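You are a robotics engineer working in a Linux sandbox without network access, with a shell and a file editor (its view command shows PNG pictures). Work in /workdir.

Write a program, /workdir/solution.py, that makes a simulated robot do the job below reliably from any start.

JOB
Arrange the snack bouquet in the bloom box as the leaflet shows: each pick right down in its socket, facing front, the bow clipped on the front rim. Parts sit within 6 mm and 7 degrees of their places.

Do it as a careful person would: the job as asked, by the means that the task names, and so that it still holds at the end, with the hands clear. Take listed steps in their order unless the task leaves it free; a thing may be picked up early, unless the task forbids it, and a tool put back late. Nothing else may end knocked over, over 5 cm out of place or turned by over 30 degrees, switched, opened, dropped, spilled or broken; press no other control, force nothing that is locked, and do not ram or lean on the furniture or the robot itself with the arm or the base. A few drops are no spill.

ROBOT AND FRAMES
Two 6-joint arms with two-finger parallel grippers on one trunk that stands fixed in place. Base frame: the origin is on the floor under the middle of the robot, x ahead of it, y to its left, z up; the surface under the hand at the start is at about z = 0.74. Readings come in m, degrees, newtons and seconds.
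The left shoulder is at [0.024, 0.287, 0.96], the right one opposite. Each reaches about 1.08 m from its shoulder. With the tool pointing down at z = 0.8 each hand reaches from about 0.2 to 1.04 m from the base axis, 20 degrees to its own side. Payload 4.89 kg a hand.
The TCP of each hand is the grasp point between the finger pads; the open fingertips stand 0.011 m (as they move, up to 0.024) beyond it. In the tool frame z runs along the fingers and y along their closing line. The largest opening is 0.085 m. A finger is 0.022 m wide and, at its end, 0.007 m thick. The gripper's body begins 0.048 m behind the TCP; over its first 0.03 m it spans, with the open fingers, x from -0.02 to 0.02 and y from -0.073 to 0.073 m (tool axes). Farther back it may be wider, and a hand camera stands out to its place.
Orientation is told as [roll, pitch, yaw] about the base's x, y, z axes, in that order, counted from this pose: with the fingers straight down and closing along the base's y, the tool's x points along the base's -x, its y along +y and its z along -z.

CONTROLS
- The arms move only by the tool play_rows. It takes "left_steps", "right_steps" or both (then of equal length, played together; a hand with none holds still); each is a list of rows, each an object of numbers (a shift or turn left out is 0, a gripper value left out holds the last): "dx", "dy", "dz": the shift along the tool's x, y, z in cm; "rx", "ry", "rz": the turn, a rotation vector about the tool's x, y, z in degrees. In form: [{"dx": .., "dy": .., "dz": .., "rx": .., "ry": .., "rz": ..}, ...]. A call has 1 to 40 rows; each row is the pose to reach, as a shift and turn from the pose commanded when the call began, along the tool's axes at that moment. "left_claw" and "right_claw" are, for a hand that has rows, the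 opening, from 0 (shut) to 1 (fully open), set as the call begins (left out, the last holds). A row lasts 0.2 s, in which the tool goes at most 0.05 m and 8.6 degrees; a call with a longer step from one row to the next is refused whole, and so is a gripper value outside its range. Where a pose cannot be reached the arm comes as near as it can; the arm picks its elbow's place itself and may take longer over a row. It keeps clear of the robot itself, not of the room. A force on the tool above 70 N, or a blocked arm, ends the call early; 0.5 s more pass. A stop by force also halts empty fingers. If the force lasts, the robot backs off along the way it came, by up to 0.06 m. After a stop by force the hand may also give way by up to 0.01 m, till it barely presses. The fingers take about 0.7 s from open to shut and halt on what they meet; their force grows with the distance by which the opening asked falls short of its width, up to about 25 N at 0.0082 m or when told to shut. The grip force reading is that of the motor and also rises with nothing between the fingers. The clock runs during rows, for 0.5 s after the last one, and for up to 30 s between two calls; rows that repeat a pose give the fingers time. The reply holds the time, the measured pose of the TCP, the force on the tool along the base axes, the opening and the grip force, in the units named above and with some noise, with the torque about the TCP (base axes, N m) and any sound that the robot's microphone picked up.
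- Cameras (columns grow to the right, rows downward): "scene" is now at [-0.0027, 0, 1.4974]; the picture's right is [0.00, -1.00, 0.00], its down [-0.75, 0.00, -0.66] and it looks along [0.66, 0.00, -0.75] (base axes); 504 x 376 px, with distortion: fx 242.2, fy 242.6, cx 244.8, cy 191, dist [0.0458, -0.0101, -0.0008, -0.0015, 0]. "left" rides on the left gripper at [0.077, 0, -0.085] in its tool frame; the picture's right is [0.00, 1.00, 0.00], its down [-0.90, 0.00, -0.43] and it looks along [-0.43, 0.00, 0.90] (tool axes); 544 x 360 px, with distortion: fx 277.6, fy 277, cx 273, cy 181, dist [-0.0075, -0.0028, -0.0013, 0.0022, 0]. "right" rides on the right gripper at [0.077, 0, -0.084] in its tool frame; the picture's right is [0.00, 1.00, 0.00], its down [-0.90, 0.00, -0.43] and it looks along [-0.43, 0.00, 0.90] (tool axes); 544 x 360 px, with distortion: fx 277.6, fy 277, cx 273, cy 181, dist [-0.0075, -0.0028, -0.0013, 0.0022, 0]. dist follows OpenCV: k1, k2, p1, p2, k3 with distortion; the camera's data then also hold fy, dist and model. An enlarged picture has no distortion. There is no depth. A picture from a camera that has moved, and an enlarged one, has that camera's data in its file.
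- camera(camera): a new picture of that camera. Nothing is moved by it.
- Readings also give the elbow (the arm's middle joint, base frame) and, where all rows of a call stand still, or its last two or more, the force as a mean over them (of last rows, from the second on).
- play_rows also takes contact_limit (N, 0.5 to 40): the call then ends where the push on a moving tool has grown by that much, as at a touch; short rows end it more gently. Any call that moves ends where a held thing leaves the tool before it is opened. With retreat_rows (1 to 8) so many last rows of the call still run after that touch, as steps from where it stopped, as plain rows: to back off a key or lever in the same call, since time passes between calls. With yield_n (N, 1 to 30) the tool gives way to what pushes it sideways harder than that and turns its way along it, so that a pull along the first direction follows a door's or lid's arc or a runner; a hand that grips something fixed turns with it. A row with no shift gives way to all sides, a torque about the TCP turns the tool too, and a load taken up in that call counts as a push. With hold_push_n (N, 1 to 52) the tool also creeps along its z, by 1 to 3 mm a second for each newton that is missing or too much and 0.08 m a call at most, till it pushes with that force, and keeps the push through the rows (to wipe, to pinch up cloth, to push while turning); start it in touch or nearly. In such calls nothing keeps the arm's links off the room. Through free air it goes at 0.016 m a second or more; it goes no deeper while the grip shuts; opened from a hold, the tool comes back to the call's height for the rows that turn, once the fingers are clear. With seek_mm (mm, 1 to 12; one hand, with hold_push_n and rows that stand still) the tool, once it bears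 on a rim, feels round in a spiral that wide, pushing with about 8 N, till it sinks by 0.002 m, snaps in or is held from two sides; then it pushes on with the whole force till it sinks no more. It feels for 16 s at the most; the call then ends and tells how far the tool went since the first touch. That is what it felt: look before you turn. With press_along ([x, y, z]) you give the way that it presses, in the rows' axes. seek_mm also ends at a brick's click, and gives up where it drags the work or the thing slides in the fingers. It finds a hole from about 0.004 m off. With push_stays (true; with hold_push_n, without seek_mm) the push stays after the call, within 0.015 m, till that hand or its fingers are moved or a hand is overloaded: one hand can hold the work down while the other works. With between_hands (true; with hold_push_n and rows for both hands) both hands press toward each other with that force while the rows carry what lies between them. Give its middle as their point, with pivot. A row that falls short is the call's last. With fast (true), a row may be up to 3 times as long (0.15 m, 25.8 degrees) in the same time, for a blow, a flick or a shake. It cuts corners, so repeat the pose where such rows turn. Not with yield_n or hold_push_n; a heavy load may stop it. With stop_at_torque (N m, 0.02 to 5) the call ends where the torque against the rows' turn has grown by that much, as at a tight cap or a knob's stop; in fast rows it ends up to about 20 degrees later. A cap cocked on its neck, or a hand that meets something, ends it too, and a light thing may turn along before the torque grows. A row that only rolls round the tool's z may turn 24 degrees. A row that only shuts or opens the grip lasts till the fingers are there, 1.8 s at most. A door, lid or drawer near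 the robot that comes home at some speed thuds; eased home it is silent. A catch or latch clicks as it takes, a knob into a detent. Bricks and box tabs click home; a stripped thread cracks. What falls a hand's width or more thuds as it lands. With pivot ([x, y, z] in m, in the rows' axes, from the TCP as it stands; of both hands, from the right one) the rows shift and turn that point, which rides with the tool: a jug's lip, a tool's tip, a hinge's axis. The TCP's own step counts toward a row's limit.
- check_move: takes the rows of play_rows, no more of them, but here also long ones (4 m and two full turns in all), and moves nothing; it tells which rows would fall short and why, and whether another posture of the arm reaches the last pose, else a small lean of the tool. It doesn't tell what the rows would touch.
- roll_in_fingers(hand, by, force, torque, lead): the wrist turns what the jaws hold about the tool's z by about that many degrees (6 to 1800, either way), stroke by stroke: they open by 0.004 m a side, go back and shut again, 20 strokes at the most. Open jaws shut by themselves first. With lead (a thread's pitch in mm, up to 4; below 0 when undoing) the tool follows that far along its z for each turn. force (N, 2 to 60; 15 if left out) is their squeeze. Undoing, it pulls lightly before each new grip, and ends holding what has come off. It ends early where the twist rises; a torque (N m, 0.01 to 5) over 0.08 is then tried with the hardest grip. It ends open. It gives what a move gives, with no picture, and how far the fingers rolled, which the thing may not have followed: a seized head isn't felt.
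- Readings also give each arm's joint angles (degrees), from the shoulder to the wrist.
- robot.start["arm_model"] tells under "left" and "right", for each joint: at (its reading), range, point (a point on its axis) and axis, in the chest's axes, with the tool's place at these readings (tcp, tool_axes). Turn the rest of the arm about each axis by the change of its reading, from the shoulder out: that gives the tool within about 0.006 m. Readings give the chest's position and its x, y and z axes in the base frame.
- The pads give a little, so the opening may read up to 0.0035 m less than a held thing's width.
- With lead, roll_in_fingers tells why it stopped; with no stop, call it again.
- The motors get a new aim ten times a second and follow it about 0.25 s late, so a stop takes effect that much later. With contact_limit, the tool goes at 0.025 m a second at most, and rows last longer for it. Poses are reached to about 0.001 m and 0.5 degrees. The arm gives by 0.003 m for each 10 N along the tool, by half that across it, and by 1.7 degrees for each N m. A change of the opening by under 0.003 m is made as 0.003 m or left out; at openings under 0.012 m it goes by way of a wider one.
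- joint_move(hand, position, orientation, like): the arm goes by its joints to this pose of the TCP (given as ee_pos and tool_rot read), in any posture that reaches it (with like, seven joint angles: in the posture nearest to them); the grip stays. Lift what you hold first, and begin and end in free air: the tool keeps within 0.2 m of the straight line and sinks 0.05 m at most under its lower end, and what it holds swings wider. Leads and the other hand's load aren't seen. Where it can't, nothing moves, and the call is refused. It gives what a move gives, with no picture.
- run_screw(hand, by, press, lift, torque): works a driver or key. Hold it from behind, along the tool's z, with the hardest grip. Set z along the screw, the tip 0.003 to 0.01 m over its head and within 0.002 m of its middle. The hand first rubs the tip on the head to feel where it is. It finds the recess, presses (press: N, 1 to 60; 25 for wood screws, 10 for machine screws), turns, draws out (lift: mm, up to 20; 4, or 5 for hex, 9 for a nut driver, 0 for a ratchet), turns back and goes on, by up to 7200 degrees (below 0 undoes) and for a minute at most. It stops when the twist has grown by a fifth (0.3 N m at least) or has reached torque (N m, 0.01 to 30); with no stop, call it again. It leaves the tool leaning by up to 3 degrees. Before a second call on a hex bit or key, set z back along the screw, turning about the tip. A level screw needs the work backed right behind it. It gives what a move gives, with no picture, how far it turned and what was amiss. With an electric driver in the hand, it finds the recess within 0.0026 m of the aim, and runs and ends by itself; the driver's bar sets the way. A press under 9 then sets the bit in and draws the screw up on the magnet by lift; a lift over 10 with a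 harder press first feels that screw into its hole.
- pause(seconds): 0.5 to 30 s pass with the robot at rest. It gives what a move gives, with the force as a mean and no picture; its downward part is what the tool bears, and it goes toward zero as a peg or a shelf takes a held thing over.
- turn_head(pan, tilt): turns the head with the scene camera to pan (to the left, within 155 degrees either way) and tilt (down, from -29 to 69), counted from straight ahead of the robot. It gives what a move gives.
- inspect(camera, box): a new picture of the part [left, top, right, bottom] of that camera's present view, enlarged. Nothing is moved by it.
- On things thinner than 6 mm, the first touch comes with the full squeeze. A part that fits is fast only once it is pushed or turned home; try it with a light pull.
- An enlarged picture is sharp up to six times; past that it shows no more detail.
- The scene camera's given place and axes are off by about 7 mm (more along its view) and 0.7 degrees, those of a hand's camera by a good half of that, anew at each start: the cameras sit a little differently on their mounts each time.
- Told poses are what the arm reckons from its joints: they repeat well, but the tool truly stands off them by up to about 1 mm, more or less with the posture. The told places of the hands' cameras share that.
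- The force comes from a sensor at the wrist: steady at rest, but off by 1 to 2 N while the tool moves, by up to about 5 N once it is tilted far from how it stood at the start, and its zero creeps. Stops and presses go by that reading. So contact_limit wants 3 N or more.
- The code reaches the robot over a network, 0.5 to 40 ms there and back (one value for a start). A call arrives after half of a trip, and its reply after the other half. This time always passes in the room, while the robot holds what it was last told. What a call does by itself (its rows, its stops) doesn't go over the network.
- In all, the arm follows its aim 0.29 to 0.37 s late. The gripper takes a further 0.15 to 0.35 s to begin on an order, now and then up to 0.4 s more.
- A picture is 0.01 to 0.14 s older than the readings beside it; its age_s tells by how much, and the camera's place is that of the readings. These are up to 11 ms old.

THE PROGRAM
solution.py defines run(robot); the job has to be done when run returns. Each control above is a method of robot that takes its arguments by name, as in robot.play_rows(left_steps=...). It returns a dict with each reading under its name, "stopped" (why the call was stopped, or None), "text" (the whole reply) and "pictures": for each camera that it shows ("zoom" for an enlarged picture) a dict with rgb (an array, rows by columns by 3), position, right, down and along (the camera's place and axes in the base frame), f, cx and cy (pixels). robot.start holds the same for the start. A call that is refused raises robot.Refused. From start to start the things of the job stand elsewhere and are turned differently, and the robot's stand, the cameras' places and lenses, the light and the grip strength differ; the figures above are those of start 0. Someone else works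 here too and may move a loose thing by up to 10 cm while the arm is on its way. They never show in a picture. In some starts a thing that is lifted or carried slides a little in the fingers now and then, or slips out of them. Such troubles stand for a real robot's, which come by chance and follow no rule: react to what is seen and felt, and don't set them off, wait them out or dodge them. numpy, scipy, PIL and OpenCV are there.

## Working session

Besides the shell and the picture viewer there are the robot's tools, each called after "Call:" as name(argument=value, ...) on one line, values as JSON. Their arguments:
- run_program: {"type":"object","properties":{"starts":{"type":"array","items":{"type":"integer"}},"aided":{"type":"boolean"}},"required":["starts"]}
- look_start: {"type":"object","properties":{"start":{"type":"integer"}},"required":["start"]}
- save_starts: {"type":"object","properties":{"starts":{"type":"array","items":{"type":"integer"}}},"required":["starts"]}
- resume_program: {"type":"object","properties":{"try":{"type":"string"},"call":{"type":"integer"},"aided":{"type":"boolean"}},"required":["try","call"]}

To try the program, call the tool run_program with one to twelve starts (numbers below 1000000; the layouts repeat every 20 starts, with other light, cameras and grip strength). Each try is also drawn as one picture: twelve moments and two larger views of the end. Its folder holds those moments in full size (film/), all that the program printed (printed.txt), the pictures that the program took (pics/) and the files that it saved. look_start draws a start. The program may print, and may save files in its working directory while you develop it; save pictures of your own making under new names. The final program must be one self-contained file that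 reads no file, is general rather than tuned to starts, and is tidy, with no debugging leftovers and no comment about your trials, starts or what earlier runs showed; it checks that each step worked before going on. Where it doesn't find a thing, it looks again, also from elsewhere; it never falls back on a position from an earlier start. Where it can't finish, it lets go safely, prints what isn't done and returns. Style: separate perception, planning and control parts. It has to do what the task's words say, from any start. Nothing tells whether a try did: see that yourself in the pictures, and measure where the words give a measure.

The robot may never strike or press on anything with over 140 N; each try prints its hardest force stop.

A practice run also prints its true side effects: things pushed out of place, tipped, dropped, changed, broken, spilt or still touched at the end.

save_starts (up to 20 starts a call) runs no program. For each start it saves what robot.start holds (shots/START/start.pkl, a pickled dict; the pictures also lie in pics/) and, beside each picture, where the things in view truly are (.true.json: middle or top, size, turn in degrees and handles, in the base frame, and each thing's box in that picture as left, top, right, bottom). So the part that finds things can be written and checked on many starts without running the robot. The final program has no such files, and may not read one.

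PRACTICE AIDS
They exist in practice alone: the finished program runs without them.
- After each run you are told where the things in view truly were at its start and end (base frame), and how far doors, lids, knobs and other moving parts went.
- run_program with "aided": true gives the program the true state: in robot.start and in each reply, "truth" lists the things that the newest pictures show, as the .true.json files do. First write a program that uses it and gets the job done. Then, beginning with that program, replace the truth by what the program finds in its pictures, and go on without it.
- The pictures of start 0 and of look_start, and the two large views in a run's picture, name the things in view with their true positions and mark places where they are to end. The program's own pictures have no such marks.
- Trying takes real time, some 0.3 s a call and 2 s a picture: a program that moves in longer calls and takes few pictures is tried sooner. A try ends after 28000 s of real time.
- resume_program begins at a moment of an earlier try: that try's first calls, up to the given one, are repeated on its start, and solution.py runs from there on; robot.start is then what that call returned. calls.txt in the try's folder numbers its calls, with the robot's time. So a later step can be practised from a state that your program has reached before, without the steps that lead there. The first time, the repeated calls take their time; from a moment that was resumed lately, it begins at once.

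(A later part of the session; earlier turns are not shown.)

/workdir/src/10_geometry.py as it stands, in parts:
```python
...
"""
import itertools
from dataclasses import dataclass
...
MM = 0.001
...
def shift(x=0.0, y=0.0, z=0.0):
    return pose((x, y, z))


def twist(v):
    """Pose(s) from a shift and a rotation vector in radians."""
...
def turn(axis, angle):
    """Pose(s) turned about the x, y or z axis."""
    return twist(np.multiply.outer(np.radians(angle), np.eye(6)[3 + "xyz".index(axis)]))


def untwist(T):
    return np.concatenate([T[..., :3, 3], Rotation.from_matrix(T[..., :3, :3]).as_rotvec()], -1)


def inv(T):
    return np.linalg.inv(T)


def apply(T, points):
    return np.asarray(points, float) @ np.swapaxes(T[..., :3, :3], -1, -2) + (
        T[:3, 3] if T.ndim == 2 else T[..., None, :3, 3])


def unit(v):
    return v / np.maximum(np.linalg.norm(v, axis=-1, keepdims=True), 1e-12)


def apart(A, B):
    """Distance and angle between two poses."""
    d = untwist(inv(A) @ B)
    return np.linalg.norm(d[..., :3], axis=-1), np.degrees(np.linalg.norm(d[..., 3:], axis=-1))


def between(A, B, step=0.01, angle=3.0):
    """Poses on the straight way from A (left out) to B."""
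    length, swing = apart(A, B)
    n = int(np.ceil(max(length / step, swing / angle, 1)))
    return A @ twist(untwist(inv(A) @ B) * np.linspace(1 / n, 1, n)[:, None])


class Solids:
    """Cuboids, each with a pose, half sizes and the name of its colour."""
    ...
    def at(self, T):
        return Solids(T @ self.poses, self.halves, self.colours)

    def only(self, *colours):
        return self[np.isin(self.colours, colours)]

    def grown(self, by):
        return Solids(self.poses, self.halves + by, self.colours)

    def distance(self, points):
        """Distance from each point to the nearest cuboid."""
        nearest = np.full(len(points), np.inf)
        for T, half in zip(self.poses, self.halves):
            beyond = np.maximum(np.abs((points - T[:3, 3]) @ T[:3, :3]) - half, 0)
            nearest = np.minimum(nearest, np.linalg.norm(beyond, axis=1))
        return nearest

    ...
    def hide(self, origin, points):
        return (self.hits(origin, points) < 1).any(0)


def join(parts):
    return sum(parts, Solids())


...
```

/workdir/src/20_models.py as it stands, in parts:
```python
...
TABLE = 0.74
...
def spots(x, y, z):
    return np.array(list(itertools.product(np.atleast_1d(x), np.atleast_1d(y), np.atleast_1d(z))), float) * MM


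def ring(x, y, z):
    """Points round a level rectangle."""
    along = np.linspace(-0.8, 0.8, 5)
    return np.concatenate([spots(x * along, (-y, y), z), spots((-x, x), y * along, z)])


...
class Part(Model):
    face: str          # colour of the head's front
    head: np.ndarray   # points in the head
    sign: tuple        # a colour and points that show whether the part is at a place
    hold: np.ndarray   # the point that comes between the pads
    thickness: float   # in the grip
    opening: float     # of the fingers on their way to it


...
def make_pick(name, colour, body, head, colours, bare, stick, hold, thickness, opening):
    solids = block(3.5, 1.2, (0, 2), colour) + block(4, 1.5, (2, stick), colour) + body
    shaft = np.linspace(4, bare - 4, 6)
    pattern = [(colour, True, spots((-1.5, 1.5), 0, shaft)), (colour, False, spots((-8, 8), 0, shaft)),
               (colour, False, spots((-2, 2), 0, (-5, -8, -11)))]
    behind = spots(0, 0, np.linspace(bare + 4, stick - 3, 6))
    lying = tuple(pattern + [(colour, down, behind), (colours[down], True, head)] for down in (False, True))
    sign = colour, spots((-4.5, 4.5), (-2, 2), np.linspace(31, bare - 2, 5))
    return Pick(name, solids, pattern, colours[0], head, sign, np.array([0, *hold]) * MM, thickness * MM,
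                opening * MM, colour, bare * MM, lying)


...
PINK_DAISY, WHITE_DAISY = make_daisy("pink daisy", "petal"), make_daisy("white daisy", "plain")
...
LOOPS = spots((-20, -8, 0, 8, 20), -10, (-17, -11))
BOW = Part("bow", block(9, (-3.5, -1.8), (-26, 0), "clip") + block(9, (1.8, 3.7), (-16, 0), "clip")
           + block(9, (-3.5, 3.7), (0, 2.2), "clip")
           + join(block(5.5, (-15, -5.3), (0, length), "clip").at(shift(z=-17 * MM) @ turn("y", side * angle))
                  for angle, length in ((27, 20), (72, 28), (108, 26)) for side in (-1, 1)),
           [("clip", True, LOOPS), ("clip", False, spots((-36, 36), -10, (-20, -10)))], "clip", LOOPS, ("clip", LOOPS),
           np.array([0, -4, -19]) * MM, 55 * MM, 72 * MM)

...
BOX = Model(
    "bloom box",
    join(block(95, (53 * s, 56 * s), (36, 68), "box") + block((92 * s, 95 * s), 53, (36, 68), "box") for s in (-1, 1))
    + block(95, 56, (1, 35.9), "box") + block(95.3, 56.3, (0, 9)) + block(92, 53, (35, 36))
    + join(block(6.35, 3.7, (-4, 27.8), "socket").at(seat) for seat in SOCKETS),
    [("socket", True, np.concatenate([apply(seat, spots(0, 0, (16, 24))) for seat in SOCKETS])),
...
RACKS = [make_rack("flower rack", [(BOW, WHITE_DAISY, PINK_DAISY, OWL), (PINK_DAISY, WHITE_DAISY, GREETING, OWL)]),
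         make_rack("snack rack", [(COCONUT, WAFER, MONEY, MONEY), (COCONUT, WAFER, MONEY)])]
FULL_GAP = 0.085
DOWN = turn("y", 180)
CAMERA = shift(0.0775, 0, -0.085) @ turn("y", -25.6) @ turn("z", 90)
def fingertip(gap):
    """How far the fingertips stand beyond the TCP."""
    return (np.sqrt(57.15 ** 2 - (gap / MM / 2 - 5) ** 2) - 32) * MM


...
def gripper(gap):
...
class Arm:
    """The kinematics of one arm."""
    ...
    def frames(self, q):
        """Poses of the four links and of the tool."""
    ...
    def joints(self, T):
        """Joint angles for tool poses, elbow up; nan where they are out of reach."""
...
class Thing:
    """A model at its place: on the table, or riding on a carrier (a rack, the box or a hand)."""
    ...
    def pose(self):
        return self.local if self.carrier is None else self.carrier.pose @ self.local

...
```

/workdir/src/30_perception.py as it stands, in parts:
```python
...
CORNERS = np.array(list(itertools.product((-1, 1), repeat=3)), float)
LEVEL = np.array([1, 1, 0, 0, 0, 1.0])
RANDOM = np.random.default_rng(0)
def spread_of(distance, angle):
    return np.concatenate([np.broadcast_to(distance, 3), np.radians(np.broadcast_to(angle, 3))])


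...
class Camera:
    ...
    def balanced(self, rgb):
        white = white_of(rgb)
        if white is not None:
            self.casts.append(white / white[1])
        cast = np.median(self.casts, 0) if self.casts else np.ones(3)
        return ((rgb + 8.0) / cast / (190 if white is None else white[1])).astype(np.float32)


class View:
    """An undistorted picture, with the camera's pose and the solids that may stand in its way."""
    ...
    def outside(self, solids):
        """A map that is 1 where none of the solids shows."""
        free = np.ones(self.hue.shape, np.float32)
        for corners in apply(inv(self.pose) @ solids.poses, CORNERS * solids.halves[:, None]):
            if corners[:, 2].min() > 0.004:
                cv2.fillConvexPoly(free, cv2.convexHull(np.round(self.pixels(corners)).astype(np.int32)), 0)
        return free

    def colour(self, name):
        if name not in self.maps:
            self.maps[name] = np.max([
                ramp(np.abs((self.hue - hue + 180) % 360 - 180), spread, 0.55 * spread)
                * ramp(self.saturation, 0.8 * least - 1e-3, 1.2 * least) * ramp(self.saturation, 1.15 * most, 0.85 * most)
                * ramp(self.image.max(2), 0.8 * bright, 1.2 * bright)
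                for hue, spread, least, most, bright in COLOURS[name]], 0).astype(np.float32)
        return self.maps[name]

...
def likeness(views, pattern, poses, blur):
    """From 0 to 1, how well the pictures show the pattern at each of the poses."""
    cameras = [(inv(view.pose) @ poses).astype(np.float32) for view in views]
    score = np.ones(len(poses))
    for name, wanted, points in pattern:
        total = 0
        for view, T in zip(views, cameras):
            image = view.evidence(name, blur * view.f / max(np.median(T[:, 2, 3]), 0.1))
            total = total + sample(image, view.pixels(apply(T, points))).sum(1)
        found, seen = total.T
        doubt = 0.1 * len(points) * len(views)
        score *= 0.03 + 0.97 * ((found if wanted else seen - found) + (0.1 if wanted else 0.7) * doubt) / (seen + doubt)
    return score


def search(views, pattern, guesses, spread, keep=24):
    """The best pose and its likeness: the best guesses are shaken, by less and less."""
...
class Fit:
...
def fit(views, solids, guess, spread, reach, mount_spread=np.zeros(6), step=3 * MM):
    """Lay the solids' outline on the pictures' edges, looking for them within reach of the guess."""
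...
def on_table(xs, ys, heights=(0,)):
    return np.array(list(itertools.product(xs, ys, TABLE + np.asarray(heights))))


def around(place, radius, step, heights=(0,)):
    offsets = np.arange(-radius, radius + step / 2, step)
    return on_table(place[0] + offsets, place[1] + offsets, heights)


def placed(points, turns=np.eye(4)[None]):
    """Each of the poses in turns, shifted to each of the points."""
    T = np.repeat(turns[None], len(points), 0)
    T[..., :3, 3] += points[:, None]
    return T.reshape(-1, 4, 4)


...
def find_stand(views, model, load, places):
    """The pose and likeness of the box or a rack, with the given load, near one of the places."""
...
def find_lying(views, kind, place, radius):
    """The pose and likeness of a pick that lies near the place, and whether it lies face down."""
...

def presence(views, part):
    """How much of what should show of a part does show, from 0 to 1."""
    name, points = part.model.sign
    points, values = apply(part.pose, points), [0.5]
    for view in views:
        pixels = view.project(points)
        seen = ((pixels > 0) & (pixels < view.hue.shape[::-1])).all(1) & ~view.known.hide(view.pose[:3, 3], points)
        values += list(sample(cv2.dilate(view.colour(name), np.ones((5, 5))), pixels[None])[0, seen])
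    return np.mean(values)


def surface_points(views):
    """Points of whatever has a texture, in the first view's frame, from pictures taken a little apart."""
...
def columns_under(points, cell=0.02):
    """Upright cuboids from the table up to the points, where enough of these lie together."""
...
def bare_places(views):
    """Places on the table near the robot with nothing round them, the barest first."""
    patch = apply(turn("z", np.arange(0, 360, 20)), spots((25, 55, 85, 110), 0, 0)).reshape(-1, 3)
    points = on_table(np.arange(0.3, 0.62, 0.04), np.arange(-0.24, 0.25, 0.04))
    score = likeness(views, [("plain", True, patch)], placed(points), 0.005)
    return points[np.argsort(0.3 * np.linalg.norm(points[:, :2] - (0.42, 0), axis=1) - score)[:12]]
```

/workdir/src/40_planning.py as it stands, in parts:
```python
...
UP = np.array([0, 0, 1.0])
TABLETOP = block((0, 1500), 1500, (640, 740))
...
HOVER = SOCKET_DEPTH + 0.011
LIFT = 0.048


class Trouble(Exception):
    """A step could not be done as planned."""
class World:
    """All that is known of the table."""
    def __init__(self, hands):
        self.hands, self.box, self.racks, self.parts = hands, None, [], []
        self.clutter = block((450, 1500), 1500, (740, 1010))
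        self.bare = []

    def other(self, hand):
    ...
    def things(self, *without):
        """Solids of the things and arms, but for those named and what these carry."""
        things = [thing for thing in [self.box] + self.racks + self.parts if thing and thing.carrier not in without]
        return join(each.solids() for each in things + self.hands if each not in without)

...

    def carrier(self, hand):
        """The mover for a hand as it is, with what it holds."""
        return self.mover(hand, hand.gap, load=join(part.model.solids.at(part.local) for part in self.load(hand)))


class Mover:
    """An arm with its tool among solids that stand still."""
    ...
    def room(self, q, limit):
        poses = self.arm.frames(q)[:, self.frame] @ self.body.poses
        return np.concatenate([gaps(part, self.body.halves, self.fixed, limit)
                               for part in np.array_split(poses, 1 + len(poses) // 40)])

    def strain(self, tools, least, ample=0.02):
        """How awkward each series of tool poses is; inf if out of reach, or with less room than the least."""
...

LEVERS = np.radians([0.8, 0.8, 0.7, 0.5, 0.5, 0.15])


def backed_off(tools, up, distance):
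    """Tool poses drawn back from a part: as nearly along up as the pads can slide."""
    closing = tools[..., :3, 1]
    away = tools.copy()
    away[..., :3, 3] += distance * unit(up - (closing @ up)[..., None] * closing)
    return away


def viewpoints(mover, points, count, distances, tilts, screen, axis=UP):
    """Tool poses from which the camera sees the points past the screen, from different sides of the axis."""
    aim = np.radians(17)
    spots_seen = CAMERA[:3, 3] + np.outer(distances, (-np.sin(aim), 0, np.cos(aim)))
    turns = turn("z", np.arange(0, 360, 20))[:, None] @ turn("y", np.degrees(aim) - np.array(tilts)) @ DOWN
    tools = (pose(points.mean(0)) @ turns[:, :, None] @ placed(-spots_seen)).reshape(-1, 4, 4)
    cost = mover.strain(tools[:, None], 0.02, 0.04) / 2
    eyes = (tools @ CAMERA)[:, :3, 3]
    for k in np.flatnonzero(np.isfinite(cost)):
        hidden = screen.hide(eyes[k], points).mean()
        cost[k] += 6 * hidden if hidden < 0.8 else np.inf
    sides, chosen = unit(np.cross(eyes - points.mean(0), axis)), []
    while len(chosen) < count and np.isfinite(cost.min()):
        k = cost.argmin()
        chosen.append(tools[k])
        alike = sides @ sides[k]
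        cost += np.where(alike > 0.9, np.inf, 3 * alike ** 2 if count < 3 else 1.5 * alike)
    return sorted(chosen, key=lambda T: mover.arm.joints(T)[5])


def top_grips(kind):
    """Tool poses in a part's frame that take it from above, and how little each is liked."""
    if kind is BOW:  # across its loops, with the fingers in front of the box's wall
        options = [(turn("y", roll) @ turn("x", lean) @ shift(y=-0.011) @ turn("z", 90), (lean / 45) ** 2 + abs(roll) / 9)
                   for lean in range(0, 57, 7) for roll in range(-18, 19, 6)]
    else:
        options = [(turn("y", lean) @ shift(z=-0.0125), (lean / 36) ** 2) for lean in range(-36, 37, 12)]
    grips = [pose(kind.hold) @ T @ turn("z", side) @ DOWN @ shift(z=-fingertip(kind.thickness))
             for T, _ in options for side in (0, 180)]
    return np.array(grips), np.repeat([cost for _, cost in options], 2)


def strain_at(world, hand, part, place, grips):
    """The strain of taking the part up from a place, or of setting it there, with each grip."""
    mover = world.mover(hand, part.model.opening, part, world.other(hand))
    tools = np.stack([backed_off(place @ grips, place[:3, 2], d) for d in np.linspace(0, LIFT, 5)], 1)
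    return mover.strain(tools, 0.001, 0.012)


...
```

```bash
cd /workdir; python3 - <<'E'
s=open('src/40_planning.py').read()
a=s.index('def viewpoints');b=s.index('def top_grips')
s=s[:a]+'''def sights(target, headings, tilts, distances):
    """Tool poses whose camera has the target in the part of its picture that the fingers leave free."""
    aim = np.radians(17)
    aims = CAMERA[:3, 3] + np.outer(distances, (-np.sin(aim), 0, np.cos(aim)))
    turns = turn("z", headings)[:, None] @ turn("y", np.degrees(aim) - np.array(tilts)) @ DOWN
    return (pose(target) @ turns[:, :, None] @ placed(-aims)).reshape(-1, 4, 4)


def viewpoints(mover, points, screen, count, tilts, distances, axis=UP, first=None):
    """Tool poses from which the camera sees the points past the screen, from different sides of the axis."""
    tools = sights(points.mean(0), np.arange(0, 360, 15), tilts, distances)
    cost = mover.strain(tools[:, None], 0.02, 0.04) / 2
    eyes = (tools @ CAMERA)[:, :3, 3]
    for k in np.flatnonzero(np.isfinite(cost)):
        hidden = screen.hide(eyes[k], points).mean()
        cost[k] += 6 * hidden if hidden < 0.8 else np.inf
    sides, chosen = unit(np.cross(eyes - points.mean(0), axis)), []
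    while len(chosen) < count and np.isfinite(cost.min()):
        k = np.argmin(cost + (0 if chosen or first is None else 30 * (sides @ first) ** 2))
        chosen.append(tools[k])
        alike = sides @ sides[k]
        cost += np.where(alike > 0.9, np.inf, 3 * alike ** 2 if count < 3 else 1.5 * alike)
    return sorted(chosen, key=lambda T: mover.arm.joints(T)[5])


'''+s[b:]
s+='''

def gauge_views(world, hand, kind, tool, place):
    """Two poses from which the other hand's camera sees a part at a place, held by the hand at the tool pose."""
    helper, holder = world.other(hand), hand.solids(tool)
    mover = world.mover(helper, helper.gap, hand, more=holder + kind.solids.at(place))
    return viewpoints(mover, apply(place, kind.foot), holder + kind.solids.only("").at(place), 2, (45, 60),
                      (0.23, 0.27), place[:3, 2], place[:3, 0] if kind is BOW else None)


def plan_station(world, hand, part, goal):
    """A tool pose over bare table, on the way to the goal, where the other hand can look at the held part."""
    points = np.concatenate([world.bare + UP * height for height in (0.09, 0.17)])
    places = placed(points, turn("z", np.arange(0, 360, 30)))
    tools = places @ inv(part.local)
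    detour = sum(np.linalg.norm((hand.arm.joints(tools) - hand.arm.joints(T)) * LEVERS, axis=1) for T in (hand.pose, goal))
    rank = np.repeat(np.tile(np.arange(len(world.bare)), 2), 12)
    cost = (world.carrier(hand, world.other(hand)).strain(tools[:, None], 0.025, 0.05) + np.nan_to_num(detour)
            + 0.1 * rank + 5 * places[:, 2, 3])
    for k in np.argsort(cost)[:40]:
        if np.isfinite(cost[k]) and len(gauge_views(world, hand, part.model, tools[k], places[k])) == 2:
            return tools[k]
    raise Trouble(f"no room to look at the {part.model.name} in the hand")


def plan_pinch(world, hand, part):
    """Ways to pinch a lying pick from above by its stick or its packet: (cost, grip, opening), the best first."""
    kind, up = part.model, np.sign(part.pose[2, 1])
    holds = [(0.008, 0.0, np.arange(0.014, kind.bare - 0.0105, 0.006), (0.006, 0.003, 0.0008), 1.0)]
    if kind.thickness > 0.01:
        holds.append((2 * kind.solids.halves[-1, 0], -0.007, kind.bare + np.array([0.02, 0.034]), (0.005, 0.002), 0.0))
    facing = pose(axes=np.array([[0, up, 0], [0, 0, -up], [-1, 0, 0]]))
    ground = TABLETOP + join(rack.solids().only("wood") for rack in world.racks)
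    rest = world.things(hand, world.other(hand), part) + world.clutter
    rest, ways = rest[rest.colours != "wood"], []
    for (width, y, heights, depths, base), spare in itertools.product(holds, (0.014, 0.008)):
        options = list(itertools.product(heights, depths, (0, -15, 15, -30, 30), (0, 180)))
        grips = np.array([shift(0, y - up * depth, z) @ facing @ turn("y", lean) @ turn("z", side)
                          @ shift(z=-fingertip(width)) for z, depth, lean, side in options])
        tools = np.stack([backed_off(part.pose @ grips, UP, d) for d in (0, 0.01, 0.025, LIFT)], 1)
        cost = (Mover(hand.arm, gripper(width + spare), rest).strain(tools, 0.0005, 0.008)
                + [base + abs(lean) / 30 + 0.002 / depth + 10 * abs(z - 0.03) + 0.008 / spare for z, depth, lean, _ in options])
        cost[np.isinf(Mover(hand.arm, gripper(width), ground).strain(tools[:, :1], 0.0003))] = np.inf
        ways += [(c, grip, width + spare) for c, grip in zip(cost, grips) if np.isfinite(c)]
    return sorted(ways, key=lambda way: way[0])


def plan_meeting(world, giver, kind, pinch, grips, costs):
    """Where the giver offers a pinched pick to the other hand: (cost, the pick's pose, the taker's grip)."""
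    taker, best = world.other(giver), (np.inf, None, None)
    turns = turn("z", np.arange(0, 360, 30))[:, None] @ turn("x", np.array([-60, -45, -30, 30, 45, 60])) @ pose(-kind.hold)
    places = placed(np.concatenate([world.bare[:4] + UP * height for height in (0.17, 0.25)]), turns.reshape(-1, 4, 4))
    giving = world.mover(giver, 0.01, taker, load=kind.solids.at(inv(pinch)))
    offer = giving.strain((places @ pinch)[:, None], 0.025, 0.05) + 5 * (places[:, 2, 3] - TABLE)
    lean = 2 * (1 - places[:, 2, 2]) - 1.5 * places[:, 1, 2] * taker.arm.sign
    for k in np.argsort(offer + lean)[:16]:
        if np.isfinite(offer[k]):
            taking = world.mover(taker, kind.opening, giver, more=giver.solids(places[k] @ pinch, 0.02))
            tools = np.stack([backed_off(places[k] @ grips, places[k, :3, 2], d) for d in (0, 0.03, 0.06)], 1)
            total = offer[k] + costs + taking.strain(tools, 0.004, 0.02)
            if total.min() < best[0] and len(gauge_views(world, giver, kind, places[k] @ pinch, places[k])) == 2:
                best = total.min(), places[k], grips[total.argmin()]
    return best


def box_grips(world, hand, part, seat):
    """The grips with which the hand can set the part in its seat, and their costs."""
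    grips, dislike = top_grips(part.model)
    costs = dislike + strain_at(world, hand, part, world.box.pose @ seat, grips)
    return grips[np.isfinite(costs)], costs[np.isfinite(costs)]


def plan_rescue(world, part, seat):
    """For a lying pick: the hand that pinches it for the other one, its grip and its opening."""
    plans = []
    for giver in world.hands:
        grips, costs = box_grips(world, world.other(giver), part, seat)
        for cost, pinch, opening in plan_pinch(world, giver, part)[:6] if len(grips) else []:
            meeting = plan_meeting(world, giver, part.model, pinch, grips, costs)[0]
            if np.isfinite(meeting):
                plans.append((cost + meeting, giver, pinch, opening))
                break
    if not plans:
        raise Trouble(f"no way to pick up the {part.model.name} where it lies")
    return min(plans, key=lambda plan: plan[0])[1:]
'''
s=s.replace('''    def carrier(self, hand):
        """The mover for a hand as it is, with what it holds."""
        return self.mover(hand, hand.gap, load=join(part.model.solids.at(part.local) for part in self.load(hand)))''','''    def carrier(self, hand, *without):
        """The mover for a hand as it is, with what it holds."""
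        load = join(part.model.solids.at(part.local) for part in self.load(hand))
        return self.mover(hand, hand.gap, *without, load=load)''')
s=s.replace('''        self.bare = []
''','''        self.bare = []      # places on the table
        self.missing = []   # (kind, where it was last)
''')
s=s.replace('''LEVERS = np.radians([0.8, 0.8, 0.7, 0.5, 0.5, 0.15])


''','').replace('LIFT = 0.048\n','LIFT = 0.048\nLEVERS = np.radians([0.8, 0.8, 0.7, 0.5, 0.5, 0.15])  # about how far a degree of each joint moves things\n')
open('src/40_planning.py','w').write(s)
s=open('src/20_models.py').read()
s=s.replace('''    sign: tuple  ''','''    foot: np.ndarray   # points in what goes into the seat
    sign: tuple  ''').replace("colours[0], head, sign,","colours[0], head, spots(0, 0, np.linspace(0, bare, 8)), sign,")
s=s.replace('''"clip", LOOPS, ("clip", LOOPS),
           np''','''"clip", LOOPS,
           spots((-8, 8), (-2, 3), (-16, -8, 0)), ("clip", LOOPS), np''')
open('src/20_models.py','w').write(s)
s=open('src/30_perception.py').read()
s=s.replace('''def presence(''','''def find_held(views, part, tool, gap):
    """The fit of a part in the fingers, where it may have slid between the pads. The last view is the hand's own."""
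    pads = tool @ shift(z=fingertip(gap) - 0.012)
    slides = RANDOM.normal(size=(6000, 6)) * spread_of((0.008, 0.0015, 0.008), (1.5, 12, 0.5)) * RANDOM.random((6000, 1))
    guesses = pads @ twist(slides) @ inv(pads) @ part.pose
    guess, _ = search(views[:-1], part.model.pattern, guesses, spread_of(0.002, (1.5, 3, 0)))
    rough = fit(views[:-1], squeezed(part.model, gap), guess, spread_of(0.003, (4, 4, 1)), 0.002, step=MM)
    return fit(views, squeezed(part.model, gap), rough.pose, spread_of(0.002, (2, 2, 1)), 0.0012, step=MM)


def squeezed(kind, gap):
    """A part's solids in the grip: a daisy is pressed flat."""
    solids = kind.solids.at(np.eye(4)).grown(0)
    if kind in (PINK_DAISY, WHITE_DAISY) and abs(gap - kind.thickness) < 0.003:
        solids.poses[:, 1, 3] *= 0.5
        solids.halves[:, 1] *= 0.5
    return solids


def presence(''')
open('src/30_perception.py','w').write(s)
E
cat > src/50_control.py <<'E'


# ======================================================================================
# Control
# ======================================================================================

ROW_KEYS = "dx", "dy", "dz", "rx", "ry", "rz"
TOUCH = 4.0


class Dropped(Trouble):
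    """The held part has left the fingers."""


class Eye(Camera):
    """A camera of the robot."""

    def __init__(self, robot, name):
        super().__init__()
        self.robot, self.name = robot, name
        picture = robot.start["pictures"][name]
        self.f, self.centre = picture["f"], np.array([picture["cx"], picture["cy"]])
        self.size = np.array(picture["rgb"].shape[1::-1])
        self.balanced(picture["rgb"])

    def view(self, directions, known, slack=0.4 * MM):
        """An enlarged picture that takes in the directions, which are given in the camera's frame."""
        pixels = np.clip(self.f * directions[:, :2] / np.maximum(directions[:, 2:], 0.01) + self.centre, 0, self.size)
        size = self.size * np.clip((np.ptp(pixels, axis=0) / self.size).max(), 0.2, 1)
        corner = np.clip((pixels.min(0) + pixels.max(0) - size) / 2, 0, self.size - size)
        reply = self.robot.inspect(camera=self.name, box=[int(round(v)) for v in (*corner, *corner + size)])
        return View(reply["pictures"]["zoom"], self, known, slack)


class Hand:
    """One arm with its gripper and camera."""

    def __init__(self, robot, side):
        self.robot, self.side, self.arm, self.eye = robot, side, Arm(side), Eye(robot, side)
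        self.home = shift(0.4, 0.62 * self.arm.sign, 1.12) @ DOWN
        self.read(robot.start)

    def read(self, reply):
        axes = Rotation.from_euler("xyz", reply[f"{self.side}_tool_rot"], degrees=True).as_matrix()
        self.pose = pose(reply[f"{self.side}_ee_pos"], axes) @ DOWN
        self.gap = reply[f"{self.side}_finger_gap"]

    def solids(self, tool=None, gap=None):
        tool = self.pose if tool is None else tool
        links = self.arm.links.at(self.arm.frames(np.nan_to_num(self.arm.joints(tool)))[:4])
        return links + gripper(self.gap if gap is None else gap).at(tool)

    def view(self, points, margin, known, slack=0.4 * MM):
        local = apply(inv(self.pose @ CAMERA @ self.eye.mount), points)
        return self.eye.view((local[:, None] + CORNERS * (margin, margin, 0)).reshape(-1, 3), known, slack)

    def play(self, tools, **options):
        """Go through the tool poses, a row for each; True if a touch has ended the move."""
        for start in range(0, len(tools), 39):
            steps = untwist(inv(self.pose) @ tools[start:start + 39]) * np.repeat((100, 180 / np.pi), 3)
            rows = [dict(zip(ROW_KEYS, step)) for step in steps.tolist()]
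            reply = self.robot.play_rows(**{f"{self.side}_steps": rows + rows[-1:]}, **options)
            self.read(reply)
            why = reply["stopped"]
            if why and "as much as was asked" in why:
                return True
            if why:
                raise Trouble(why)
        return False

    def fingers(self, gap):
        self.play(np.repeat(self.pose[None], 3, 0), **{f"{self.side}_claw": min(gap / FULL_GAP, 1.0)})

    def swing(self, q, pace):
        """Go straight in the joints, easing off and on."""
        start = self.arm.joints(self.pose)
        tools = self.arm.tool(np.linspace(start, q, 41))
        length, angle = apart(tools[:-1], tools[1:])
        rows = 40 * max(length.max() / 0.028, angle.max() / 5) / pace
        calls = int(rows // 36) + 1
        ease = (1 - np.cos(np.linspace(0, np.pi, int(rows / calls) + 4)[1:])) / 2
        for call in range(calls):
            self.play(self.arm.tool(start + np.outer(call + ease, q - start) / calls))

    def line(self, tool):
        self.play(between(self.pose, tool))

    def feel(self, tool, step, force=TOUCH):
        """Go straight and slowly; True if a touch has ended the move."""
        return self.play(between(self.pose, tool, step), contact_limit=force)

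    def settle(self, tool):
        """Take out what is left of the error at a pose."""
        for _ in range(2):
            distance, angle = apart(self.pose, tool)
            if distance > 0.3 * MM or angle > 0.12:
                self.line(tool)


class Job:
    def __init__(self, robot):
        self.robot, self.head = robot, Eye(robot, "scene")
        self.hands = [Hand(robot, "left"), Hand(robot, "right")]
        self.world = World(self.hands)
        self.surfaces = []

    # ---- moving ----

    def move(self, hand, tool):
        """Take the hand to a pose, round all that is known."""
        other = self.world.other(hand)
        for slope in (0.15, 0.05, 0.0):
            route = self.world.carrier(hand).route(hand.pose, tool, slope)
            if route is not None:
                break
            if not self.world.load(other) and tool is not hand.home:
                self.rest(other)
        else:
            raise Trouble(f"no free way for the {hand.side} hand")
        for q in route[1:]:
            hand.swing(q, 0.7 if self.world.load(hand) else 1.0)
        if apart(hand.pose, tool)[0] > 0.005:
            raise Trouble(f"the {hand.side} hand did not get where it was sent")

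    def rest(self, hand):
        if apart(hand.pose, hand.home)[0] > 0.01:
            self.move(hand, hand.home)

    def arms(self):
        return join(hand.solids() for hand in self.hands).grown(0.0015)

    def nearest_hand(self, place):
        free = [hand for hand in self.hands if not self.world.load(hand)]
        return min(free, key=lambda hand: np.linalg.norm(hand.arm.base[:2, 3] - place[:2]))

    # ---- looking ----

    def look_round(self, hand, points, margin, known, count, tilts, distances):
        """Pictures of the points from several sides."""
        world = self.world
        if not world.load(world.other(hand)):
            self.rest(world.other(hand))
        if hand.gap < 0.08:
            hand.fingers(FULL_GAP)
        views = []
        for tool in viewpoints(world.carrier(hand), points, known + world.clutter, count, tilts, distances):
            self.move(hand, tool)
            views.append(hand.view(points, margin, known + self.arms()))
        if len(views) < 2:
            raise Trouble("no place to look from")
        return views

    def overview(self, pan, tilt):
        self.robot.turn_head(pan=pan, tilt=tilt)
        return self.head.view(CORNERS[1::2] * (0.6, 0.4, 1), self.arms())

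    def find_stands(self):
        """Where the box and the racks stand, roughly."""
        world, places = self.world, on_table(np.arange(0.3, 1.1, 0.008), np.arange(-0.7, 0.7, 0.008))
        stands = [Thing(BOX, np.eye(4))] + [Thing(model, np.eye(4)) for model, _ in RACKS]
        parts = [Thing(kind, seat, rack) for rack, (_, seats) in zip(stands[1:], RACKS) for kind, seat in seats]
        wanted = list(stands)
        for pan, tilt in ((0, 50), (22, 50), (-22, 50), (0, 40), (0, 62)):
            view = self.overview(pan, tilt)
            if not len(world.bare):
                world.bare = bare_places([view])
            for stand in list(wanted):
                stand.local, score = find_stand([view], stand.model, [p for p in parts if p.carrier is stand], places)
                if score > 0.1:
                    wanted.remove(stand)
            if not wanted:
                world.box, world.racks, world.parts = stands[0], stands[1:], parts
                return
        raise Trouble(f"the {wanted[0].model.name} is not to be seen")

    def scan(self, rack):
        """Three pictures a little apart, for what else stands round the rack and the box."""
        hand, behind = self.nearest_hand(rack.pose[:3, 3]), rack.pose[:3, 1]
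        target = (rack.pose + self.world.box.pose)[:3, 3] / 2 + 0.1 * behind + 0.12 * UP
        heading = np.degrees(np.arctan2(behind[1], behind[0]))
        tools = sights(target, heading + np.array([0, -20, 20]), (45, 35), (0.5, 0.56))
        tools = tools[:, None] @ CAMERA @ placed(np.array([(0, 0, 0), (0.04, 0, 0), (0, -0.04, 0)])) @ inv(CAMERA)
        cost = self.world.carrier(hand).strain(tools, 0.02, 0.04) + 0.1 * np.arange(len(tools))
        views = []
        for tool in tools[cost.argmin()]:
            self.move(hand, tool)
            views.append(hand.eye.view(CORNERS[1::2], self.arms()))
        self.surfaces.append((views[0], surface_points(views)))
        self.rest(hand)

    def map_clutter(self, tolerance):
        points = np.concatenate([apply(view.pose, local) for view, local in self.surfaces])
        points = points[points[:, 2] > TABLE + 0.035]
        self.world.clutter = columns_under(points[self.world.things(*self.hands).distance(points) > tolerance])

    def calibrate(self, hand):
        """How the hand's camera sits on its mount, and where the box stands, from all round the box."""
        box = self.world.box
        for _ in range(2):
            views = self.look_round(hand, apply(box.pose, ring(95, 56, 60)), 0.03,
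                                    self.world.things(box, *self.hands), 6, (10, 25, 40), (0.24, 0.3, 0.36))
            guess, _ = find_stand(views, BOX, [], around(box.pose[:3, 3], 0.12, 0.008))
            found = fit(views, BOX.solids, guess, spread_of(0.01, 3) * LEVEL, 0.008, spread_of(0.005, 0.4))
            box.local = found.pose
            if found.share > 0.55:
                hand.eye.mount = hand.eye.mount @ found.mount
                return
        raise Trouble("the box does not look as it should")

    def take_stock(self, rack):
        """Where a rack stands, which of its parts are in it, and where the others lie."""
        world, hand = self.world, self.nearest_hand(rack.pose[:3, 3])
        views = self.look_round(hand, apply(rack.pose, ring(83, 110, 30)), 0.1, Solids(), 3, (25, 40), (0.36, 0.42))
        self.locate(rack, views, 0.04)
        parts = world.load(rack)
        shown = [presence(views, part, world.things(*self.hands)) for part in parts]
        for part, share in zip(parts, shown):
            if share < 0.25:
                self.lose(part, rack.pose[:3, 3])
        self.find_missing(views, rack.pose[:3, 3], 0.22)

    def locate(self, stand, views, radius):
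        """Set the pose of the box or a rack from pictures; with a radius, it is first searched for that far."""
        load, guess = self.world.load(stand), stand.pose
        if radius:
            guess, _ = find_stand(views, stand.model, load, around(guess[:3, 3], radius, 0.008))
        solids = stand.model.solids + join(part.model.solids.at(part.local) for part in load).grown(0.002).blank()
        found = fit(views, solids, guess, spread_of(0.003, 1) * LEVEL, 0.004 if radius else 0.002)
        if found.share < 0.4 or found.count < 25:
            raise Trouble(f"the {stand.model.name} is not where it was")
        stand.local = found.pose

    def lose(self, part, place):
        self.world.parts.remove(part)
        self.world.missing.append((part.model, place))

    def find_missing(self, views, place, radius):
        """Search the pictures for the picks that were last near the place."""
        world = self.world
        for entry in [entry for entry in world.missing if np.linalg.norm((entry[1] - place)[:2]) < radius]:
            standing = world.things(*self.hands)
            masked = [view.masked(standing[standing.colours != "wood"].grown(0.002)) for view in views]
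            found, score = find_lying(masked, entry[0], place, radius)
            if score > 0.15:
                world.missing = [other for other in world.missing if other is not entry]
                world.parts.append(Thing(entry[0], found))

    def survey(self):
        for hand in self.hands:
            self.rest(hand)
        self.find_stands()
        for rack in self.world.racks:
            self.scan(rack)
        self.map_clutter(0.04)
        for hand in self.hands:
            self.calibrate(hand)
        for rack in self.world.racks:
            self.take_stock(rack)
        self.map_clutter(0.02)
E
python3 - <<'E'
s=open('/workdir/src/10_geometry.py').read()
s=s.replace('''    def distance(self''','''    def blank(self):
        return Solids(self.poses, self.halves, [""] * len(self))

    def distance(self''')
open('/workdir/src/10_geometry.py','w').write(s)
s=open('/workdir/src/30_perception.py').read()
s=s.replace('''    def colour(self, name):''','''    def masked(self, solids):
        """This view, with the parts left out where the solids show."""
        view = copy.copy(self)
        view.free, view.maps = self.free * self.outside(solids), {}
        return view

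    def colour(self, name):''').replace("def presence(views, part):","def presence(views, part, screen):").replace("& ~view.known.hide(view.pose[:3, 3], points)","& ~(view.known + screen).hide(view.pose[:3, 3], points)")
open('/workdir/src/30_perception.py','w').write(s)
s=open('/workdir/src/10_geometry.py').read()
open('/workdir/src/10_geometry.py','w').write(s.replace("import itertools","import copy\nimport itertools"))
E
cat > dev/hooks.py <<'E'


# ---------------- development hooks (not part of the final program) ----------------
import pickle, time, traceback, zlib
np.set_printoptions(precision=2, suppress=True, linewidth=170)
LOG = {'n': 0, 'truth': None, 'depth': 0, 't': 0, 'views': [], 'moves': []}
def _yaw(T): return np.degrees(np.arctan2(T[1, 0], T[0, 0]))
def _p(*a): print('%6.0f' % LOG['t'], ' ' * LOG['depth'], *a)
class Spy:
    def __init__(s, r): s.r = r; s.start = r.start; LOG['truth'] = r.start.get('truth'); s.calls = 0
    def __getattr__(s, name):
        f = getattr(s.r, name)
        def g(**k):
            o = f(**k); s.calls += 1; LOG['t'] = o.get('time', LOG['t']); LOG['last'] = o
            if o.get('truth'): LOG['truth'] = o['truth']
            if o.get('stopped'): _p('STOP call', s.calls, o['stopped'][:150])
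            for key in o:
                if 'sound' in key or 'heard' in key: _p('SOUND', o[key])
            return o
        return g
_view_init = View.__init__
def _vi(s, picture, camera, known, slack=0.4 * MM):
    _view_init(s, picture, camera, known, slack); LOG['n'] += 1; s.id = LOG['n']
    d = {k: v for k, v in picture.items() if k != 'rgb'}; d['png'] = cv2.imencode('.png', picture['rgb'])[1].tobytes()
    pickle.dump(dict(pic=d, cam=camera.name, mount=camera.mount, casts=list(camera.casts), known=(known.poses.astype('f4'), known.halves.astype('f4'), known.colours), slack=slack, truth=LOG['truth'], t=LOG['t'],
                     hands={h.side: (h.pose, h.gap) for h in JOB.hands}, world=_world()), open('v%03d.pk' % s.id, 'wb'))
View.__init__ = _vi
def _name(c): return None if c is None else c.side if isinstance(c, Hand) else c.model.name
def _world():
    W = JOB.world
    return dict(things=[(t.model.name, t.local, _name(t.carrier)) for t in [W.box] + W.racks + W.parts if t], bare=W.bare, missing=[(k.name, p) for k, p in W.missing])
def _short(x):
    if isinstance(x, (Thing,)): return x.model.name
    if isinstance(x, Model): return x.name
    if isinstance(x, Hand): return x.side
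    if isinstance(x, list) and x and isinstance(x[0], View): return 'v%d-%d' % (x[0].id, x[-1].id)
    if isinstance(x, Fit): return 'Fit(%s %.1f sh %.2f n %d%s)' % (x.pose[:3, 3] * 1000, _yaw(x.pose), x.share, x.count, ' mount %s' % (untwist(x.mount) * 1000) if abs(untwist(x.mount)).max() > 0 else '')
    if isinstance(x, np.ndarray) and x.shape == (4, 4): return '<%s %.0f>' % ((x[:3, 3] * 1000).round(0), _yaw(x))
    if isinstance(x, (float, np.floating)): return '%.3f' % x
    if isinstance(x, bool): return str(x)
    if isinstance(x, tuple): return '(' + ' '.join(filter(None, map(_short, x))) + ')'
    return ''
def _wrap(f, nest):
    def g(*a, **k):
        head = f.__name__ + ' ' + ' '.join(filter(None, (_short(x) for x in a if not isinstance(x, (np.ndarray, float, tuple)))))
        if nest: _p(head); LOG['depth'] += 1
        t = time.process_time()
        try: r = f(*a, **k)
        except Exception as e:
            _p('EXC in', f.__name__, type(e).__name__, str(e)[:150])
            if not isinstance(e, Trouble) and not hasattr(e, 'seen'): e.seen = 1; traceback.print_exc()
            raise
        finally: LOG['depth'] -= nest
        if not nest: _p(head, '->', _short(r), '[%.0fs]' % (time.process_time() - t) if time.process_time() - t > 3 else '')
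        return r
    g.__name__ = f.__name__
    return g
for _n in 'fit find_stand find_lying presence plan_fetch plan_rescue plan_station'.split(): globals()[_n] = _wrap(globals()[_n], 0)
for _n in [n for n, f in vars(Job).items() if callable(f) and n not in ('__init__', 'move', 'rest', 'arms', 'nearest_hand', 'look_round', 'overview', 'locate', 'map_clutter')]: setattr(Job, _n, _wrap(getattr(Job, _n), 1))
_job_init = Job.__init__
def _ji(s, robot):
    global JOB
    JOB = s; _job_init(s, robot)
Job.__init__ = _ji
_route = Mover.route
def _r(s, a, b, slope):
    t = time.process_time(); r = _route(s, a, b, slope); t = time.process_time() - t
    if r is None or t > 2 or len(r) > 4: _p('route', None if r is None else len(r), slope, '%.1fs' % t, s.room(np.nan_to_num(s.arm.joints(np.array([a, b]))), .03) * 1000)
    return r
Mover.route = _r
def _dump():
    c = JOB.world.clutter; pickle.dump(dict(world=_world(), clutter=(c.poses, c.halves), mounts={h.side: h.eye.mount for h in JOB.hands}), open('end.pk', 'wb'))
E
cat > dev/main_survey.py <<'E'
def run(robot):
    job = Job(Spy(robot))
    try: job.survey()
    except Exception: pass
    _dump()
    T = LOG['truth0'] = robot.start.get('truth'); pickle.dump(T, open('truth.pk', 'wb'))
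    print('end', LOG['t'], len(job.world.clutter), [(p.model.name, (p.pose @ (0, 0, .045, 1))[:3].round(3).tolist()) for p in job.world.parts if p.carrier is None], job.world.missing)
E
cat > build.sh <<'E'
#!/bin/bash
# build.sh [dev main file]: without argument the final program
cd /workdir
if [ -z "$1" ]; then cat src/*.py > solution.py; else cat src/*.py dev/hooks.py dev/$1.py > solution.py; fi
python3 -m pyflakes solution.py 2>/dev/null; python3 -c "import ast;ast.parse(open('solution.py').read())"; wc -l solution.py
E
chmod +x build.sh; ./build.sh main_survey
```

```text
1342 solution.py
```

Call:
run_program(starts=[2], aided=true)

```text
start 2: the program ran to its end; ended at 22 s after 12 calls; force stops 0; side effects: none; picture: runs/009_start2/film.png
truly, at the start (base frame, m): bloom box middle [0.561, -0.045, 0.774], turned -62.0 degrees; pink daisy pick middle [0.545, -0.305, 0.801], turned -104.0 degrees; white daisy pick middle [0.627, -0.227, 0.801], turned -104.0 degrees; white daisy pick middle [0.629, -0.319, 0.762], turned 17.0 degrees; pink daisy pick middle [0.677, -0.23, 0.762], turned 158.0 degrees; owl pick middle [0.749, -0.258, 0.828], turned -104.0 degrees; greeting pick middle [0.667, -0.336, 0.823], turned -104.0 degrees; owl pick middle [0.725, -0.351, 0.828], turned -104.0 degrees; coconut pick middle [0.429, 0.215, 0.837], turned -86.0 degrees; wafer pick middle [0.489, 0.218, 0.848], turned -86.0 degrees; wafer pick middle [0.495, 0.123, 0.848], turned -86.0 degrees; coconut pick middle [0.435, 0.119, 0.837], turned -86.0 degrees; money pick middle [0.553, 0.222, 0.874], turned -86.0 degrees; money pick middle [0.559, 0.126, 0.874], turned -86.0 degrees; money pick middle [0.613, 0.226, 0.874], turned -86.0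 degrees; clip-on bow middle [0.571, -0.212, 0.786], turned -104.0 degrees
truly, at the end (base frame, m): bloom box middle [0.561, -0.045, 0.774], turned -62.0 degrees; pink daisy pick middle [0.545, -0.305, 0.801], turned -104.0 degrees; white daisy pick middle [0.627, -0.227, 0.801], turned -104.0 degrees; white daisy pick middle [0.629, -0.319, 0.762], turned 17.0 degrees; pink daisy pick middle [0.677, -0.23, 0.762], turned 158.0 degrees; owl pick middle [0.749, -0.258, 0.828], turned -104.0 degrees; greeting pick middle [0.667, -0.336, 0.823], turned -104.0 degrees; owl pick middle [0.725, -0.351, 0.828], turned -104.0 degrees; coconut pick middle [0.429, 0.215, 0.837], turned -86.0 degrees; wafer pick middle [0.489, 0.218, 0.848], turned -86.0 degrees; wafer pick middle [0.495, 0.123, 0.848], turned -86.0 degrees; coconut pick middle [0.435, 0.119, 0.837], turned -86.0 degrees; money pick middle [0.553, 0.222, 0.874], turned -86.0 degrees; money pick middle [0.559, 0.126, 0.874], turned -86.0 degrees; money pick middle [0.613, 0.226, 0.874], turned -86.0 degrees; clip-on bow middle [0.571, -0.212, 0.786], turned -104.0 degrees
     0  survey 
    11   find_stands 
    12    find_stand v1-1 bloom box -> (<[567. -35. 740.] -61> 0.528) 
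    12    find_stand v1-1 flower rack -> (<[ 668. -272.  740.] -101> 0.036) 
    12    find_stand v1-1 snack rack -> (<[533. 181. 740.] -85> 0.017) 
    15    find_stand v2-2 flower rack -> (<[ 660. -268.  740.] -105> 0.031) 
    15    find_stand v2-2 snack rack -> (<[531. 184. 740.] -86> 0.019) 
    18    find_stand v3-3 flower rack -> (<[ 667. -276.  740.] -101> 0.039) 
    18    find_stand v3-3 snack rack -> (<[531. 177. 740.] -85> 0.045) 
    20    find_stand v4-4 flower rack -> (<[ 668. -275.  740.] -103> 0.058) 
    20    find_stand v4-4 snack rack -> (<[535. 180. 740.] -85> 0.025) 
    22    find_stand v5-5 flower rack -> (<[ 664. -268.  740.] -102> 0.055) 
    22    find_stand v5-5 snack rack -> (<[528. 182. 740.] -86> 0.026) 
    22    EXC in find_stands Trouble the flower rack is not to be seen
    22   EXC in survey Trouble the flower rack is not to be seen
end 22.2 1 [] []
```

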